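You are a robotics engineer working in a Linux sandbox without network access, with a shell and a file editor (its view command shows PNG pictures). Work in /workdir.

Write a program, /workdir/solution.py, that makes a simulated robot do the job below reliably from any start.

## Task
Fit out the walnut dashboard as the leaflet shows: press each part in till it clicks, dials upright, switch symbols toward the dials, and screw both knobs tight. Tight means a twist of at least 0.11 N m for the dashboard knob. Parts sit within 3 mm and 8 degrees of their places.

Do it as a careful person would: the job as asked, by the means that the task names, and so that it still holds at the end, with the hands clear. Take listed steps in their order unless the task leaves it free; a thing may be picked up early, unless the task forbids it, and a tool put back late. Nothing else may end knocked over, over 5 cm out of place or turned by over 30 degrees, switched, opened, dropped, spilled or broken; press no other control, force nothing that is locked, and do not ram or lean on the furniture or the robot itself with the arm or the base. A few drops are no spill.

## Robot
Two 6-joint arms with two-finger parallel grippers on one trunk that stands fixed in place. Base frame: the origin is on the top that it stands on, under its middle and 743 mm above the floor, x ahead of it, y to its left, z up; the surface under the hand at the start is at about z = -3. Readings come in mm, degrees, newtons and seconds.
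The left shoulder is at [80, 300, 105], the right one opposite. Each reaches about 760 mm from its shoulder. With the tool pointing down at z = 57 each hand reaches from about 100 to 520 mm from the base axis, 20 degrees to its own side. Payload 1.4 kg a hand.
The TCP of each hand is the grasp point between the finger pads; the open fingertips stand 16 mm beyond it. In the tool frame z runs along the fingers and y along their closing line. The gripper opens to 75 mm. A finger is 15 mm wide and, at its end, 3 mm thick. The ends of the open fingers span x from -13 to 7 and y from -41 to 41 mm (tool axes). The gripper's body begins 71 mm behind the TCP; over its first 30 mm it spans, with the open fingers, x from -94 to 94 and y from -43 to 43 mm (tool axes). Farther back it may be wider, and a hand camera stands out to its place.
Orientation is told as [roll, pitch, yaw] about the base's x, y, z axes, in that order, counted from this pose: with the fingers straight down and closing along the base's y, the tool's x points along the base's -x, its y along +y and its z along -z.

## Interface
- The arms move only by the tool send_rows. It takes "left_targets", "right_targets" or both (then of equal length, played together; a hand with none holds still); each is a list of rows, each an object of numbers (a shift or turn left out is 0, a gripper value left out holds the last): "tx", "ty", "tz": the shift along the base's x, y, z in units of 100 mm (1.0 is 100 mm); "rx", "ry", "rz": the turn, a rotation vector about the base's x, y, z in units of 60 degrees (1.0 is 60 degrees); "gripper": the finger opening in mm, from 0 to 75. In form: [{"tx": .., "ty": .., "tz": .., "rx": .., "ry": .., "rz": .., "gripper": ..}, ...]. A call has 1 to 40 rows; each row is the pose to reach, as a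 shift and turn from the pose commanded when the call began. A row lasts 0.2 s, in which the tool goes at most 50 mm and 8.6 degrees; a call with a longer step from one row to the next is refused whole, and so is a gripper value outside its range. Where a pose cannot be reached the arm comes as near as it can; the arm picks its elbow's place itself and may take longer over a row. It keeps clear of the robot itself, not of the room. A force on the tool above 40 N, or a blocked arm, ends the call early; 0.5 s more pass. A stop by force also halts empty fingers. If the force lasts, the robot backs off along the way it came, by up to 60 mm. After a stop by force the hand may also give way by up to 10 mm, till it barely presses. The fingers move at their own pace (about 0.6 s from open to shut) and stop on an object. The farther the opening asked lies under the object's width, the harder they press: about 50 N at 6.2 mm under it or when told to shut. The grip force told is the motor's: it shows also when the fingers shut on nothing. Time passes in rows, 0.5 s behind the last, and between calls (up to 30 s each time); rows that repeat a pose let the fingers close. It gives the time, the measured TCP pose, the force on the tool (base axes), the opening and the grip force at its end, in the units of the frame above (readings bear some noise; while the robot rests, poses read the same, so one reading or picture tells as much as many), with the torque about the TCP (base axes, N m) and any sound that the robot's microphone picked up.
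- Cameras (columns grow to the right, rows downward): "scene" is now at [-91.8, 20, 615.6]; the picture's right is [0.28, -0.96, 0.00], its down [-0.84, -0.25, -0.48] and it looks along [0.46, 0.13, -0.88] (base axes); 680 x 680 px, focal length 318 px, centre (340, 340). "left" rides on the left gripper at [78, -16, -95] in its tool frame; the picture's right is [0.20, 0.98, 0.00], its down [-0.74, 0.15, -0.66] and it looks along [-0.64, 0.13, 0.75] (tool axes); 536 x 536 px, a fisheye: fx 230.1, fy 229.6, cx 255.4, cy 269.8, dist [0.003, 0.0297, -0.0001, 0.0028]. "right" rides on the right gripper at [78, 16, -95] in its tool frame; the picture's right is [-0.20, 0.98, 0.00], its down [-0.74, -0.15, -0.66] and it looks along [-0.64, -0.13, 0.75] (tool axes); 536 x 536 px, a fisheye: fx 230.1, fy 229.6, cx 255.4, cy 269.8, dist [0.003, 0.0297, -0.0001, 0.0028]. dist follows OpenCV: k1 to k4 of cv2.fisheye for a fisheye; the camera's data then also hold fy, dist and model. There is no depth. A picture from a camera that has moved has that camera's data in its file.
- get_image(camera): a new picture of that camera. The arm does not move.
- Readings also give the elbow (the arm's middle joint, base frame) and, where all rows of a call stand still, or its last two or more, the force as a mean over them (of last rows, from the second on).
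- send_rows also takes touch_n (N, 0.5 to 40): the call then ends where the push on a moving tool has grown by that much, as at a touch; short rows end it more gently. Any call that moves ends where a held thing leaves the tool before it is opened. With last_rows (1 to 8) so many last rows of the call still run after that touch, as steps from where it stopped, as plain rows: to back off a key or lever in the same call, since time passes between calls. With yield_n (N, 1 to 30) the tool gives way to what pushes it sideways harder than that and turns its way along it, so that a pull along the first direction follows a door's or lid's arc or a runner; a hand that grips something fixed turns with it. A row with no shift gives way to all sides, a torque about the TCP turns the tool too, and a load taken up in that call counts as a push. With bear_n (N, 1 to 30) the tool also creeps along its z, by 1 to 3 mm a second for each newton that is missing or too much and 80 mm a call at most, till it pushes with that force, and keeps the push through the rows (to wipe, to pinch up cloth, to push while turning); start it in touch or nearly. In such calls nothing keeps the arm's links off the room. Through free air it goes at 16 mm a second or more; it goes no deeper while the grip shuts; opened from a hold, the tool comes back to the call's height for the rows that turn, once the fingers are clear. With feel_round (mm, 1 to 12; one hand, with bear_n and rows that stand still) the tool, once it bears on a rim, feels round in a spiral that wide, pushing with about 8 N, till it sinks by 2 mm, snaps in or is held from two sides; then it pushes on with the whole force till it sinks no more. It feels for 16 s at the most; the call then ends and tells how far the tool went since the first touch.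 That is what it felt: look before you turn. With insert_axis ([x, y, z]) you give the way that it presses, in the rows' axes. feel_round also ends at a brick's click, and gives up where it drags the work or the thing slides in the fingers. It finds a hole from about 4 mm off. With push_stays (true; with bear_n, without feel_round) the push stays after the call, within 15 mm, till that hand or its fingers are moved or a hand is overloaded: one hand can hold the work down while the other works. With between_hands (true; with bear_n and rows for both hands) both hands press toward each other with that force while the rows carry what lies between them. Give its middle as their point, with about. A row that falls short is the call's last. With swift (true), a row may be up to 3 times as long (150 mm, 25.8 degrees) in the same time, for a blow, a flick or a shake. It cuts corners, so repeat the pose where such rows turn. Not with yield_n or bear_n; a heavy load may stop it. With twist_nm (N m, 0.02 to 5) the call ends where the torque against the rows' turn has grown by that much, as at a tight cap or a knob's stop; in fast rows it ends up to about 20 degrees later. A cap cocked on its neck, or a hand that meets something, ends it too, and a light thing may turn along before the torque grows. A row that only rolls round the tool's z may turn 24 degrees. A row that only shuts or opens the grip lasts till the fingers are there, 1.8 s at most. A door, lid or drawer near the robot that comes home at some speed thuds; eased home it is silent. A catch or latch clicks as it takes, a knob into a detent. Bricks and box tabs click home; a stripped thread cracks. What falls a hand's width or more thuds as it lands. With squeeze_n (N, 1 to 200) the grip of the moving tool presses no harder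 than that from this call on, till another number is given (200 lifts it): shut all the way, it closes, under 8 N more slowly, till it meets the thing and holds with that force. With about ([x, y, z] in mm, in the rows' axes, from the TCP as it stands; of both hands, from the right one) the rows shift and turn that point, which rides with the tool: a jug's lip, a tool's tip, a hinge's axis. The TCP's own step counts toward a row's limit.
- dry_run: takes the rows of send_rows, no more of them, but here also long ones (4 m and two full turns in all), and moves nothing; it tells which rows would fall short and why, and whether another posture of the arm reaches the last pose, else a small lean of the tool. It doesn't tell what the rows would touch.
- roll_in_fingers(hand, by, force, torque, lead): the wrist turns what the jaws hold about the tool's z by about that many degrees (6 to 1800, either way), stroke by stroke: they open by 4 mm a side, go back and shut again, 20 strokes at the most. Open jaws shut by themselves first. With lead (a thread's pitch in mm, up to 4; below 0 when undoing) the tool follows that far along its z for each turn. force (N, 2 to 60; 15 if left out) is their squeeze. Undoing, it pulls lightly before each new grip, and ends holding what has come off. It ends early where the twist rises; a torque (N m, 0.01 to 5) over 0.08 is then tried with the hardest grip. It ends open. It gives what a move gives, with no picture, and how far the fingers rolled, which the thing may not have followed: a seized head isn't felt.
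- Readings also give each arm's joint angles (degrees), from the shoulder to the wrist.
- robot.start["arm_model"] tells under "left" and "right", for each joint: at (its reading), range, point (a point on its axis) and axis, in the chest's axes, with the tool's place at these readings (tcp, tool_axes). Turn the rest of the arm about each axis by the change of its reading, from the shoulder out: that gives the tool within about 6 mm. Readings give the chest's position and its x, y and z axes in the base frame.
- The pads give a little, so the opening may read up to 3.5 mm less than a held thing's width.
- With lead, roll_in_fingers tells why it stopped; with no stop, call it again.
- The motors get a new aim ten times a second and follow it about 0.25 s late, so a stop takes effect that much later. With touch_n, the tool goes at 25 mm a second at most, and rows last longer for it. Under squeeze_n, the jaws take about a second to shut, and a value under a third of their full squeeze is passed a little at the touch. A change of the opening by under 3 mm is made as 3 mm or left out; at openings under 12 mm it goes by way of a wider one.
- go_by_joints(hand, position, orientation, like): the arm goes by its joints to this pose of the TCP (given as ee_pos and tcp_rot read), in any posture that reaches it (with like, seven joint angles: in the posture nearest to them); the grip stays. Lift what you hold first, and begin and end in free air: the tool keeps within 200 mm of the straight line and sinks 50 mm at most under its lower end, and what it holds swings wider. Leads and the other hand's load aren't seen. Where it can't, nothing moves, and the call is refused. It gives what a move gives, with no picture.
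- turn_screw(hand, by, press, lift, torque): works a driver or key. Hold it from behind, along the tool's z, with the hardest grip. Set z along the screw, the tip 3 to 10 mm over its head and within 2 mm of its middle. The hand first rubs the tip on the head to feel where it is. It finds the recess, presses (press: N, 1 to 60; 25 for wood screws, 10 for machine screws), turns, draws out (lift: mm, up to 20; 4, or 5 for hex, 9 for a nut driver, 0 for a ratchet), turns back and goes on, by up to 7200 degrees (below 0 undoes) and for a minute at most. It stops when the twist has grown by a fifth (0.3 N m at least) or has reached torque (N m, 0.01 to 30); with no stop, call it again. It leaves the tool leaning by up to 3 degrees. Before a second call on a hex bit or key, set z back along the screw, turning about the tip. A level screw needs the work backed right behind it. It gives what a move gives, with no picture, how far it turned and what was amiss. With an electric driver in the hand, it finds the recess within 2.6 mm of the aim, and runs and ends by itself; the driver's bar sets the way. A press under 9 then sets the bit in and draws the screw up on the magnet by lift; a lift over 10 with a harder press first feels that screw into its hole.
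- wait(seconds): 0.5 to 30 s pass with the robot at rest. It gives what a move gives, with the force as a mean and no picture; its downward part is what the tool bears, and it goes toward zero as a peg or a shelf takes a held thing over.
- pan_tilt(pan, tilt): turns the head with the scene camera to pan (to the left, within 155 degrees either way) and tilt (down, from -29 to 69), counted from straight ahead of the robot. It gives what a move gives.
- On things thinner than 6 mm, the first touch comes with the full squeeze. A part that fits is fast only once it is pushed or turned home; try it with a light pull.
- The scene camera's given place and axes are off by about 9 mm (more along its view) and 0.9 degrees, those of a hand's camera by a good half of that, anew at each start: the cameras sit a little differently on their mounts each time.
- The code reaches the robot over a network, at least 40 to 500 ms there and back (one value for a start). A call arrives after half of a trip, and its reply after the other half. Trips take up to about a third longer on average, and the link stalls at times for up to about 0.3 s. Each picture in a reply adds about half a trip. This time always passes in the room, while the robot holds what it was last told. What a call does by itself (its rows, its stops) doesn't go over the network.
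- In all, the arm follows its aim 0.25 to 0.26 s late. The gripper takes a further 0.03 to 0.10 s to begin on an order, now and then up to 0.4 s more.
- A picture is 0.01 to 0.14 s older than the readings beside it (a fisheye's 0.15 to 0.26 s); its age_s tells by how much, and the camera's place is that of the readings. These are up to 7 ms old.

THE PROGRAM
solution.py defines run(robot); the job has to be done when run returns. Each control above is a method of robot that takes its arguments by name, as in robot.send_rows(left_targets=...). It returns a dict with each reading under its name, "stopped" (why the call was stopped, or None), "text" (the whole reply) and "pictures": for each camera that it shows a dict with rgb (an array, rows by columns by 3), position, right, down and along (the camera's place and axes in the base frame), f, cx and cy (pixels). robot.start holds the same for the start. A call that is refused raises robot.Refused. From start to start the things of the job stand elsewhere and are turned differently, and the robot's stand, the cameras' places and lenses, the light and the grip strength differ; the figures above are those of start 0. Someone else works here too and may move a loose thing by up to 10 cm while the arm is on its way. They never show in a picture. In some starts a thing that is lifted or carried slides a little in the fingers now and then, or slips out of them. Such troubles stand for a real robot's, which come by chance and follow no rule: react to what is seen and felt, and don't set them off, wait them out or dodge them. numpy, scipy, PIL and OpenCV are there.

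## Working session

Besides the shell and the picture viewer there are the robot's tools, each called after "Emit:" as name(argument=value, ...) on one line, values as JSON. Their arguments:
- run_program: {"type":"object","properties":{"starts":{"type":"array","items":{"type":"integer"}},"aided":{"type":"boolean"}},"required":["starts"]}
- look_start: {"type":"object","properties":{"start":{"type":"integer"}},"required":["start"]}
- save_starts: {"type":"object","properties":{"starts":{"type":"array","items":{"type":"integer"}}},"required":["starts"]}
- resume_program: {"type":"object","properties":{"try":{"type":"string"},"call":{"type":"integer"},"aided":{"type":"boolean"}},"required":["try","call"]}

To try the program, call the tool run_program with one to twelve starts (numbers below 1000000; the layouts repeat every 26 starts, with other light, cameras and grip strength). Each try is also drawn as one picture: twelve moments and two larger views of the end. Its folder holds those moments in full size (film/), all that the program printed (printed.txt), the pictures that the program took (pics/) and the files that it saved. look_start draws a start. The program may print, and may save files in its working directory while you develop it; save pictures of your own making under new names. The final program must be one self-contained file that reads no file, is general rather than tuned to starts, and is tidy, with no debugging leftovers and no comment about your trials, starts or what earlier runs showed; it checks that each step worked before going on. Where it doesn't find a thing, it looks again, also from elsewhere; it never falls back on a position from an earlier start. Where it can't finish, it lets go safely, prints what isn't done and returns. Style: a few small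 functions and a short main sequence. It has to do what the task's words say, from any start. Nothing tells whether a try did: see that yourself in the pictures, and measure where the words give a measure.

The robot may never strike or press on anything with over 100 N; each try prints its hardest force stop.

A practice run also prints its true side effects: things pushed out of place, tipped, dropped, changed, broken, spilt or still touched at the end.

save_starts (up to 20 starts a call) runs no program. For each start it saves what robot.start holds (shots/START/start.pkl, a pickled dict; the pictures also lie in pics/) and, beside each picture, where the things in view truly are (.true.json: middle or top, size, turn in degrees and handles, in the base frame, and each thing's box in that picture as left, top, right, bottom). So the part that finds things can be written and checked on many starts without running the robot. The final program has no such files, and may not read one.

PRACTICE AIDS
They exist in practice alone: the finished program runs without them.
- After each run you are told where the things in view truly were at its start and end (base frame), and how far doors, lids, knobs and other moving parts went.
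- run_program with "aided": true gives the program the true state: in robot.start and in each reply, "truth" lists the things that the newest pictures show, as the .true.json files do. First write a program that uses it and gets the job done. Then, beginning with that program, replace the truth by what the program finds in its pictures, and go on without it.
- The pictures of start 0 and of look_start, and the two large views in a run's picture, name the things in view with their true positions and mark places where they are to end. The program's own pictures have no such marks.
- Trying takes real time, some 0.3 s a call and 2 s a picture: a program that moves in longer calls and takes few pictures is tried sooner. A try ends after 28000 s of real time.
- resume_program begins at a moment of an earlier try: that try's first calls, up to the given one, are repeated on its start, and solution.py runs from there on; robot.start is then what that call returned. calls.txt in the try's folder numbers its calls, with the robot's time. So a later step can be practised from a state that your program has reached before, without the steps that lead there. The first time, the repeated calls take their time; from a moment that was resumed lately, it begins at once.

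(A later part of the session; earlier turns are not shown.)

Emit:
run_program(starts=[16,17,18,19,20,21,22,23], aided=true)

```text
start 16: the program crashed; ended at 1948 s after 1155 calls; force stops 0; side effects: none; picture: runs/016_start16/film.png
truly, at the start (base frame, mm): oil dial gauge middle [315.0, 155.0, 18.0], turned -169.0 degrees; water dial gauge middle [363.0, 266.0, 18.0], turned -92.0 degrees; fuel dial gauge middle [170.0, 303.0, 18.0], turned -133.0 degrees; amps dial gauge middle [110.0, -47.0, 18.0], turned 146.0 degrees; air vent middle [581.0, 195.0, 18.0], turned 72.0 degrees; air vent middle [435.0, -144.0, 18.0], turned -6.0 degrees; lights switch middle [367.0, -465.0, 8.0], turned 175.0 degrees; wipers switch middle [460.0, -250.0, 8.0], turned 89.0 degrees; hazard switch middle [320.0, -597.0, 8.0], turned 122.0 degrees; fan switch middle [386.0, -562.0, 8.0], turned -101.0 degrees; fog switch middle [137.0, -263.0, 8.0], turned 2.0 degrees; green warning lamp middle [551.0, -626.0, 6.0], turned 122.0 degrees; red warning lamp middle [117.0, -497.0, 6.0], turned -155.0 degrees; blue warning lamp middle [146.0, -417.0, 6.0], turned -33.0 degrees; cigar lighter middle [230.0, -488.0, 9.0], turned -2.0 degrees; dashboard knob middle [224.0, -608.0, 9.0], turned 157.0 degrees
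truly, at the end (base frame, mm): fuel dial gauge middle [358.0, -216.0, 57.0], turned -88.0 degrees; amps dial gauge middle [361.0, -292.0, 57.0], turned -87.0 degrees; air vent middle [363.0, -368.0, 57.0], turned -29.0 degrees; lights switch middle [248.0, -82.0, 64.0], turned -88.0 degrees; wipers switch middle [250.0, -132.0, 64.0], turned -88.0 degrees; hazard switch middle [251.0, -182.0, 64.0], turned -88.0 degrees; fan switch middle [253.0, -232.0, 64.0], turned -88.0 degrees; fog switch middle [143.0, -272.0, 8.0], turned 4.0 degrees; green warning lamp middle [297.0, -130.0, 66.0], turned 153.0 degrees; red warning lamp middle [298.0, -180.0, 66.0], turned 110.0 degrees; blue warning lamp middle [300.0, -230.0, 66.0], turned 125.0 degrees; cigar lighter middle [230.0, -488.0, 9.0], turned -2.0 degrees; dashboard knob middle [224.0, -608.0, 9.0], turned 157.0 degrees; dashboard knob middle [204.0, -728.0, 9.0], turned -171.0 degrees; drilled block middle [446.0, -531.0, 9.0], turned -88.0 degrees; dashboard leaflet middle [599.0, -196.0, 129.0], turned -91.0 degrees
yellow switch: the arm was stopped on its way
yellow switch: the arm was stopped on its way
yellow switch: the arm was stopped on its way
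yellow switch: the fingers missed it
yellow switch: it is not where it was seen
calls 1155 pictures 225 cpu 129 t 1937.4
Traceback (most recent call last):
  File "solution.py", line 1533, in run
    real_run(robot)
    ~~~~~~~~^^^^^^^
  File "solution.py", line 1442, in run
    fit(cell, part)
    ~~~^^^^^^^^^^^^
  File "solution.py", line 1425, in fit
    advance(cell, part)
    ~~~~~~~^^^^^^^^^^^^
  File "solution.py", line 1397, in advance
    search_table(cell)
    ~~~~~~~~~~~~^^^^^^
  File "solution.py", line 1135, in search_table
    views, loose = survey(cell), {part: part.pose for part in cell.parts if not part.entered}
                   ~~~~~~^^^^^^
  File "solution.py", line 1007, in survey
    arm.grey = np.median(np.vstack(greys), 0).astype(np.float32)
                         ~~~~~~~~~^^^^^^^
ValueError: need at least one array to concatenate

start 17: the program ran to its end; ended at 3263 s after 1529 calls; force stops 0; side effects: none; picture: runs/016_start17/film.png
truly, at the start (base frame, mm): oil dial gauge middle [278.0, 116.0, 16.0], turned 0.0 degrees; water dial gauge middle [34.0, 128.0, 16.0], turned -168.0 degrees; fuel dial gauge middle [427.0, 130.0, 16.0], turned 112.0 degrees; amps dial gauge middle [214.0, 309.0, 16.0], turned 28.0 degrees; air vent middle [550.0, 32.0, 16.0], turned 72.0 degrees; air vent middle [437.0, -133.0, 16.0], turned -140.0 degrees; lights switch middle [240.0, -504.0, 6.0], turned 67.0 degrees; wipers switch middle [473.0, -601.0, 6.0], turned 55.0 degrees; hazard switch middle [150.0, -300.0, 6.0], turned 52.0 degrees; fan switch middle [166.0, -659.0, 6.0], turned 177.0 degrees; fog switch middle [305.0, -670.0, 6.0], turned 67.0 degrees; green warning lamp middle [35.0, -423.0, 3.0], turned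 -142.0 degrees; red warning lamp middle [97.0, -458.0, 3.0], turned -85.0 degrees; blue warning lamp middle [441.0, -227.0, 3.0], turned -39.0 degrees; cigar lighter middle [89.0, -658.0, 7.0], turned 16.0 degrees; dashboard knob middle [153.0, -529.0, 7.0], turned -126.0 degrees
truly, at the end (base frame, mm): oil dial gauge middle [347.0, -102.0, 54.0], turned -96.0 degrees; water dial gauge middle [339.0, -177.0, 54.0], turned -96.0 degrees; fuel dial gauge middle [331.0, -253.0, 54.0], turned -95.0 degrees; amps dial gauge middle [323.0, -328.0, 54.0], turned -95.0 degrees; air vent middle [356.0, -26.0, 54.0], turned 66.0 degrees; air vent middle [315.0, -404.0, 54.0], turned -177.0 degrees; lights switch middle [241.0, -104.0, 61.0], turned -96.0 degrees; wipers switch middle [235.0, -154.0, 61.0], turned -96.0 degrees; hazard switch middle [150.0, -300.0, 6.0], turned 52.0 degrees; fan switch middle [225.0, -253.0, 61.0], turned -96.0 degrees; fog switch middle [219.0, -303.0, 61.0], turned -96.0 degrees; green warning lamp middle [282.0, -159.0, 64.0], turned -119.0 degrees; red warning lamp middle [277.0, -209.0, 64.0], turned -112.0 degrees; blue warning lamp middle [271.0, -258.0, 64.0], turned -175.0 degrees; cigar lighter middle [217.0, -393.0, 61.0], turned 130.0 degrees; dashboard knob middle [254.0, -57.0, 83.0], turned 3.0 degrees
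red switch: no way to take it
red switch: no way to take it
red switch: no way to take it
red switch: no way to take it
red switch: no way to take it
red switch: no way to take it
Not done: red switch
calls 1529 pictures 266 cpu 150 t 3263.3

start 18: the program ran to its end; ended at 3349 s after 1578 calls; force stops 0; side effects: none; picture: runs/016_start18/film.png
truly, at the start (base frame, mm): oil dial gauge middle [482.0, -148.0, 16.0], turned 170.0 degrees; water dial gauge middle [441.0, 101.0, 16.0], turned -69.0 degrees; fuel dial gauge middle [511.0, 271.0, 16.0], turned -141.0 degrees; amps dial gauge middle [103.0, 13.0, 16.0], turned 3.0 degrees; air vent middle [346.0, 76.0, 16.0], turned -59.0 degrees; air vent middle [479.0, 7.0, 16.0], turned 85.0 degrees; lights switch middle [374.0, -697.0, 5.0], turned -1.0 degrees; wipers switch middle [337.0, -590.0, 5.0], turned 113.0 degrees; hazard switch middle [245.0, -529.0, 5.0], turned -82.0 degrees; fan switch middle [158.0, -664.0, 5.0], turned -44.0 degrees; fog switch middle [300.0, -690.0, 5.0], turned -75.0 degrees; green warning lamp middle [335.0, -507.0, 3.0], turned 180.0 degrees; red warning lamp middle [130.0, -449.0, 3.0], turned -173.0 degrees; blue warning lamp middle [163.0, -521.0, 3.0], turned 54.0 degrees; cigar lighter middle [534.0, -621.0, 6.0], turned 17.0 degrees; dashboard knob middle [484.0, -230.0, 7.0], turned 76.0 degrees
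truly, at the end (base frame, mm): oil dial gauge middle [383.0, -121.0, 54.0], turned -90.0 degrees; water dial gauge middle [382.0, -197.0, 54.0], turned -90.0 degrees; fuel dial gauge middle [381.0, -273.0, 54.0], turned -89.0 degrees; amps dial gauge middle [380.0, -349.0, 54.0], turned -91.0 degrees; air vent middle [384.0, -45.0, 54.0], turned -61.0 degrees; air vent middle [379.0, -425.0, 54.0], turned 40.0 degrees; lights switch middle [277.0, -134.0, 61.0], turned -91.0 degrees; wipers switch middle [276.0, -184.0, 61.0], turned -91.0 degrees; hazard switch middle [276.0, -234.0, 61.0], turned -91.0 degrees; fan switch middle [275.0, -284.0, 61.0], turned -90.0 degrees; fog switch middle [274.0, -334.0, 61.0], turned -91.0 degrees; green warning lamp middle [323.0, -184.0, 63.0], turned 153.0 degrees; red warning lamp middle [323.0, -234.0, 63.0], turned 130.0 degrees; blue warning lamp middle [322.0, -284.0, 63.0], turned 169.0 degrees; cigar lighter middle [281.0, -424.0, 61.0], turned -137.0 degrees; dashboard knob middle [286.0, -34.0, 83.0], turned 104.0 degrees
yellow switch: it has moved
yellow switch: it is not where it was seen
The dashboard is fitted out.
calls 1578 pictures 294 cpu 137 t 3348.4

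start 19: the program ran to its end; ended at 3048 s after 1601 calls; force stops 0; side effects: none; picture: runs/016_start19/film.png
truly, at the start (base frame, mm): oil dial gauge middle [157.0, 216.0, 12.0], turned -2.0 degrees; water dial gauge middle [506.0, 338.0, 12.0], turned -137.0 degrees; fuel dial gauge middle [250.0, 353.0, 12.0], turned 70.0 degrees; amps dial gauge middle [184.0, 137.0, 12.0], turned -6.0 degrees; air vent middle [472.0, 105.0, 12.0], turned -11.0 degrees; air vent middle [571.0, 484.0, 12.0], turned -20.0 degrees; lights switch middle [457.0, -114.0, 2.0], turned 89.0 degrees; wipers switch middle [140.0, -96.0, 2.0], turned -10.0 degrees; hazard switch middle [167.0, -494.0, 2.0], turned 92.0 degrees; fan switch middle [149.0, 47.0, 2.0], turned 129.0 degrees; fog switch middle [524.0, -372.0, 2.0], turned -89.0 degrees; green warning lamp middle [434.0, -468.0, 0.0], turned 165.0 degrees; red warning lamp middle [276.0, -294.0, 0.0], turned -146.0 degrees; blue warning lamp middle [218.0, -375.0, 0.0], turned -49.0 degrees; cigar lighter middle [356.0, -274.0, 3.0], turned 26.0 degrees; dashboard knob middle [624.0, -250.0, 3.0], turned 88.0 degrees
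truly, at the end (base frame, mm): oil dial gauge middle [386.0, 146.0, 51.0], turned -95.0 degrees; water dial gauge middle [380.0, 71.0, 51.0], turned -102.0 degrees; fuel dial gauge middle [375.0, -5.0, 51.0], turned -93.0 degrees; amps dial gauge middle [369.0, -81.0, 51.0], turned -94.0 degrees; air vent middle [364.0, -157.0, 51.0], turned -59.0 degrees; air vent middle [391.0, 222.0, 51.0], turned -51.0 degrees; lights switch middle [279.0, 140.0, 58.0], turned -94.0 degrees; wipers switch middle [275.0, 90.0, 58.0], turned -94.0 degrees; hazard switch middle [272.0, 40.0, 58.0], turned -94.0 degrees; fan switch middle [268.0, -9.0, 58.0], turned -94.0 degrees; fog switch middle [264.0, -59.0, 58.0], turned -94.0 degrees; green warning lamp middle [322.0, 87.0, 60.0], turned -119.0 degrees; red warning lamp middle [319.0, 37.0, 60.0], turned 167.0 degrees; blue warning lamp middle [315.0, -13.0, 60.0], turned -128.0 degrees; cigar lighter middle [266.0, -150.0, 58.0], turned 107.0 degrees; dashboard knob middle [291.0, 187.0, 80.0], turned 158.0 degrees
black vent: it is not where it was seen
The dashboard is fitted out.
calls 1601 pictures 290 cpu 173 t 3048.0

start 20: the program ran to its end; ended at 4282 s after 2082 calls; force stops 2, the hardest at 45 N; side effects: none; picture: runs/016_start20/film.png
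truly, at the start (base frame, mm): oil dial gauge middle [152.0, 69.0, 14.0], turned 177.0 degrees; water dial gauge middle [169.0, 303.0, 14.0], turned 14.0 degrees; fuel dial gauge middle [436.0, 183.0, 14.0], turned -30.0 degrees; amps dial gauge middle [387.0, 334.0, 14.0], turned -89.0 degrees; air vent middle [217.0, 206.0, 14.0], turned 88.0 degrees; air vent middle [613.0, 132.0, 14.0], turned -55.0 degrees; lights switch middle [443.0, -679.0, 4.0], turned -130.0 degrees; wipers switch middle [174.0, -470.0, 4.0], turned -130.0 degrees; hazard switch middle [507.0, -507.0, 4.0], turned 107.0 degrees; fan switch middle [329.0, -493.0, 4.0], turned -173.0 degrees; fog switch middle [496.0, -576.0, 4.0], turned -2.0 degrees; green warning lamp middle [206.0, -561.0, 2.0], turned -156.0 degrees; red warning lamp middle [263.0, -466.0, 2.0], turned 134.0 degrees; blue warning lamp middle [289.0, -545.0, 2.0], turned 103.0 degrees; cigar lighter middle [44.0, -427.0, 5.0], turned -12.0 degrees; dashboard knob middle [284.0, -637.0, 5.0], turned -102.0 degrees
truly, at the end (base frame, mm): oil dial gauge middle [372.0, -44.0, 53.0], turned -96.0 degrees; water dial gauge middle [364.0, -120.0, 53.0], turned -95.0 degrees; fuel dial gauge middle [355.0, -195.0, 53.0], turned -95.0 degrees; amps dial gauge middle [347.0, -271.0, 53.0], turned -96.0 degrees; air vent middle [380.0, 31.0, 53.0], turned 68.0 degrees; air vent middle [339.0, -346.0, 53.0], turned 160.0 degrees; lights switch middle [265.0, -47.0, 60.0], turned -96.0 degrees; wipers switch middle [260.0, -96.0, 60.0], turned -96.0 degrees; hazard switch middle [254.0, -146.0, 60.0], turned -96.0 degrees; fan switch middle [249.0, -196.0, 60.0], turned -96.0 degrees; fog switch middle [243.0, -245.0,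 60.0], turned -96.0 degrees; green warning lamp middle [306.0, -101.0, 62.0], turned -176.0 degrees; red warning lamp middle [301.0, -151.0, 62.0], turned -102.0 degrees; blue warning lamp middle [295.0, -201.0, 62.0], turned 164.0 degrees; cigar lighter middle [241.0, -336.0, 60.0], turned -135.0 degrees; dashboard knob middle [278.0, 0.0, 82.0], turned 164.0 degrees
green dial: it is not where it was seen
chrome lighter: the fingers missed it
chrome lighter: the fingers missed it
chrome lighter: the fingers missed it
chrome lighter: the arm was stopped on its way
black knob: it did not draw tight
black knob: it is not where it was seen
black knob: it was not found
black knob: it was not found
black knob: it is not where it was seen
black knob: it was not found
Not done: black knob
calls 2082 pictures 379 cpu 290 t 4281.5

start 21: the program ran to its end; ended at 3630 s after 2109 calls; force stops 0; side effects: none; picture: runs/016_start21/film.png
truly, at the start (base frame, mm): oil dial gauge middle [106.0, 44.0, 14.0], turned 95.0 degrees; water dial gauge middle [570.0, 183.0, 14.0], turned 10.0 degrees; fuel dial gauge middle [413.0, 272.0, 14.0], turned 35.0 degrees; amps dial gauge middle [153.0, 249.0, 14.0], turned -81.0 degrees; air vent middle [362.0, 142.0, 14.0], turned 126.0 degrees; air vent middle [429.0, -175.0, 14.0], turned 161.0 degrees; lights switch middle [220.0, -622.0, 4.0], turned 57.0 degrees; wipers switch middle [179.0, -198.0, 4.0], turned -129.0 degrees; hazard switch middle [361.0, -651.0, 4.0], turned -145.0 degrees; fan switch middle [442.0, -711.0, 4.0], turned -113.0 degrees; fog switch middle [363.0, -499.0, 4.0], turned -153.0 degrees; green warning lamp middle [550.0, -494.0, 1.0], turned -101.0 degrees; red warning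 lamp middle [442.0, -316.0, 1.0], turned -69.0 degrees; blue warning lamp middle [278.0, -585.0, 1.0], turned -71.0 degrees; cigar lighter middle [188.0, -506.0, 5.0], turned 109.0 degrees; dashboard knob middle [162.0, -631.0, 5.0], turned 18.0 degrees
truly, at the end (base frame, mm): oil dial gauge middle [350.0, -78.0, 52.0], turned -87.0 degrees; water dial gauge middle [354.0, -154.0, 52.0], turned -87.0 degrees; fuel dial gauge middle [357.0, -230.0, 52.0], turned -87.0 degrees; amps dial gauge middle [361.0, -306.0, 52.0], turned -87.0 degrees; air vent middle [346.0, -2.0, 52.0], turned 113.0 degrees; air vent middle [365.0, -382.0, 52.0], turned 148.0 degrees; lights switch middle [245.0, -97.0, 59.0], turned -87.0 degrees; wipers switch middle [247.0, -147.0, 59.0], turned -87.0 degrees; hazard switch middle [250.0, -197.0, 59.0], turned -87.0 degrees; fan switch middle [252.0, -247.0, 59.0], turned -87.0 degrees; fog switch middle [255.0, -297.0, 59.0], turned -87.0 degrees; green warning lamp middle [294.0, -145.0, 62.0], turned 152.0 degrees; red warning lamp middle [297.0, -195.0, 62.0], turned 154.0 degrees; blue warning lamp middle [299.0, -245.0, 62.0], turned -161.0 degrees; cigar lighter middle [267.0, -387.0, 59.0], turned 134.0 degrees; dashboard knob middle [250.0, -49.0, 81.0], turned 156.0 degrees
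The dashboard is fitted out.
calls 2109 pictures 330 cpu 155 t 3630.1

start 22: the program ran to its end; ended at 3422 s after 1587 calls; force stops 0; side effects: none; picture: runs/016_start22/film.png
truly, at the start (base frame, mm): oil dial gauge middle [461.0, 316.0, 15.0], turned -169.0 degrees; water dial gauge middle [126.0, 171.0, 15.0], turned 102.0 degrees; fuel dial gauge middle [319.0, 574.0, 15.0], turned -8.0 degrees; amps dial gauge middle [174.0, 509.0, 15.0], turned -67.0 degrees; air vent middle [151.0, 662.0, 15.0], turned -78.0 degrees; air vent middle [411.0, 504.0, 15.0], turned -18.0 degrees; lights switch middle [388.0, -83.0, 5.0], turned 51.0 degrees; wipers switch middle [539.0, -74.0, 5.0], turned -12.0 degrees; hazard switch middle [464.0, -312.0, 5.0], turned 50.0 degrees; fan switch middle [138.0, -238.0, 5.0], turned 5.0 degrees; green warning lamp middle [375.0, -164.0, 2.0], turned -95.0 degrees; red warning lamp middle [85.0, 24.0, 2.0], turned -134.0 degrees; blue warning lamp middle [481.0, 2.0, 2.0], turned -18.0 degrees; cigar lighter middle [536.0, -187.0, 6.0], turned -121.0 degrees; dashboard knob middle [471.0, 185.0, 6.0], turned 152.0 degrees; dashboard knob middle [553.0, -281.0, 6.0], turned -109.0 degrees
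truly, at the end (base frame, mm): oil dial gauge middle [363.0, 300.0, 53.0], turned -86.0 degrees; water dial gauge middle [368.0, 224.0, 53.0], turned -85.0 degrees; fuel dial gauge middle [373.0, 148.0, 53.0], turned -85.0 degrees; amps dial gauge middle [378.0, 72.0, 53.0], turned -86.0 degrees; air vent middle [383.0, -4.0, 53.0], turned 167.0 degrees; air vent middle [358.0, 376.0, 53.0], turned -29.0 degrees; lights switch middle [258.0, 279.0, 60.0], turned -86.0 degrees; wipers switch middle [262.0, 229.0, 60.0], turned -86.0 degrees; hazard switch middle [265.0, 179.0, 60.0], turned -86.0 degrees; fan switch middle [268.0, 129.0, 60.0], turned -86.0 degrees; fog switch middle [271.0, 79.0, 60.0], turned -86.0 degrees; green warning lamp middle [308.0, 232.0, 63.0], turned -179.0 degrees; red warning lamp middle [312.0, 182.0, 63.0], turned 138.0 degrees; blue warning lamp middle [315.0, 132.0, 63.0], turned -165.0 degrees; cigar lighter middle [285.0, -10.0, 60.0], turned 58.0 degrees; dashboard knob middle [263.0, 327.0, 82.0], turned 140.0 degrees
The dashboard is fitted out.
calls 1587 pictures 266 cpu 128 t 3422.2

start 23: the program ran to its end; ended at 3596 s after 1965 calls; force stops 2, the hardest at 41 N; side effects: none; picture: runs/016_start23/film.png
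truly, at the start (base frame, mm): oil dial gauge middle [300.0, 287.0, 14.0], turned 123.0 degrees; water dial gauge middle [150.0, 421.0, 14.0], turned -74.0 degrees; fuel dial gauge middle [418.0, 296.0, 14.0], turned -67.0 degrees; amps dial gauge middle [369.0, 431.0, 14.0], turned -138.0 degrees; air vent middle [421.0, 187.0, 14.0], turned -10.0 degrees; air vent middle [-35.0, 165.0, 14.0], turned 56.0 degrees; lights switch middle [457.0, -262.0, 4.0], turned -31.0 degrees; wipers switch middle [571.0, -335.0, 4.0], turned 123.0 degrees; hazard switch middle [237.0, -416.0, 4.0], turned 145.0 degrees; fan switch middle [322.0, -455.0, 4.0], turned -158.0 degrees; fog switch middle [269.0, -566.0, 4.0], turned 130.0 degrees; green warning lamp middle [405.0, -170.0, 2.0], turned 84.0 degrees; red warning lamp middle [442.0, -53.0, 2.0], turned 118.0 degrees; blue warning lamp middle [404.0, -568.0, 2.0], turned -24.0 degrees; cigar lighter middle [172.0, -167.0, 5.0], turned -98.0 degrees; dashboard knob middle [280.0, -351.0, 5.0], turned 4.0 degrees
truly, at the end (base frame, mm): oil dial gauge middle [325.0, 71.0, 53.0], turned -85.0 degrees; water dial gauge middle [330.0, -4.0, 53.0], turned -85.0 degrees; fuel dial gauge middle [336.0, -80.0, 53.0], turned -84.0 degrees; amps dial gauge middle [341.0, -156.0, 53.0], turned -85.0 degrees; air vent middle [347.0, -232.0, 53.0], turned 7.0 degrees; air vent middle [319.0, 147.0, 53.0], turned 135.0 degrees; lights switch middle [220.0, 50.0, 60.0], turned -86.0 degrees; wipers switch middle [224.0, 0.0, 60.0], turned -86.0 degrees; hazard switch middle [227.0, -50.0, 60.0], turned -86.0 degrees; fan switch middle [231.0, -100.0, 60.0], turned -86.0 degrees; fog switch middle [235.0, -150.0, 60.0], turned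 -86.0 degrees; green warning lamp middle [270.0, 3.0, 62.0], turned -137.0 degrees; red warning lamp middle [274.0, -47.0, 62.0], turned -164.0 degrees; blue warning lamp middle [278.0, -96.0, 73.0], turned 118.0 degrees; cigar lighter middle [249.0, -239.0, 60.0], turned -106.0 degrees; dashboard knob middle [224.0, 98.0, 82.0], turned 98.0 degrees
blue lamp: it did not click
blue lamp: it did not click
blue lamp: it did not click
blue lamp: it did not click
blue lamp: it did not click
blue lamp: it did not click
white switch: it has moved
white switch: it is not where it was seen
Not done: blue lamp
calls 1965 pictures 311 cpu 202 t 3596.4
```

```bash
tail -5 /tmp/mon.txt; head -3 /tmp/mon.txt; ps aux | grep -v grep | grep -E "mon|sleep" | head; df -h /workdir | tail -1; cd /workdir/dev; wc -l src/*.py; ls runs 2>/dev/null; ls /workdir/runs
```

```text
Mem:            3984         372        3078          13         784        3612
   395 ../runs/016_start16/trace.txt    494 ../runs/016_start17/trace.txt    521 ../runs/016_start18/trace.txt    517 ../runs/016_start19/trace.txt   1273 ../runs/016_start20/trace.txt    610 ../runs/016_start21/trace.txt    496 ../runs/016_start22/trace.txt   1564 ../runs/016_start23/trace.txt   5870 total 
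03:21:32
Mem:            3984         332        3669          13         214        3652
   395 ../runs/016_start16/trace.txt    494 ../runs/016_start17/trace.txt    521 ../runs/016_start18/trace.txt    517 ../runs/016_start19/trace.txt   1273 ../runs/016_start20/trace.txt    610 ../runs/016_start21/trace.txt    496 ../runs/016_start22/trace.txt   1564 ../runs/016_start23/trace.txt   5870 total 
01:55:31
Mem:            3984         356        2996          13         862        3627

root       680  0.3  0.0      0     0 ?        I    Jan03   1:15 [kdamond.0]
agent     5540  0.0  0.0   7696  3388 ?        S    03:21   0:00 sleep 120
/dev/vda        252G  9.1G   73G  12% /
   96 src/10_geometry.py
   72 src/20_shapes.py
  104 src/25_parts.py
  196 src/30_arm.py
  119 src/40_view.py
  183 src/50_finding.py
  243 src/60_cell.py
  114 src/70_planning.py
  252 src/80_skills.py
   72 src/90_main.py
 1451 total
003_start5
004_start5
005_start11
005_start5
006_start11
006_start5
007_start0
007_start10
007_start11
007_start5
008_start5
009_start5
010_start5
011_start1
011_start12
011_start13
011_start2
011_start3
011_start4
011_start6
011_start7
011_start8
011_start9
012_start1
012_start2
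012_start6
013_start1
014_start14
014_start15
015_start14
016_start16
016_start17
016_start18
016_start19
016_start20
016_start21
016_start22
016_start23
```

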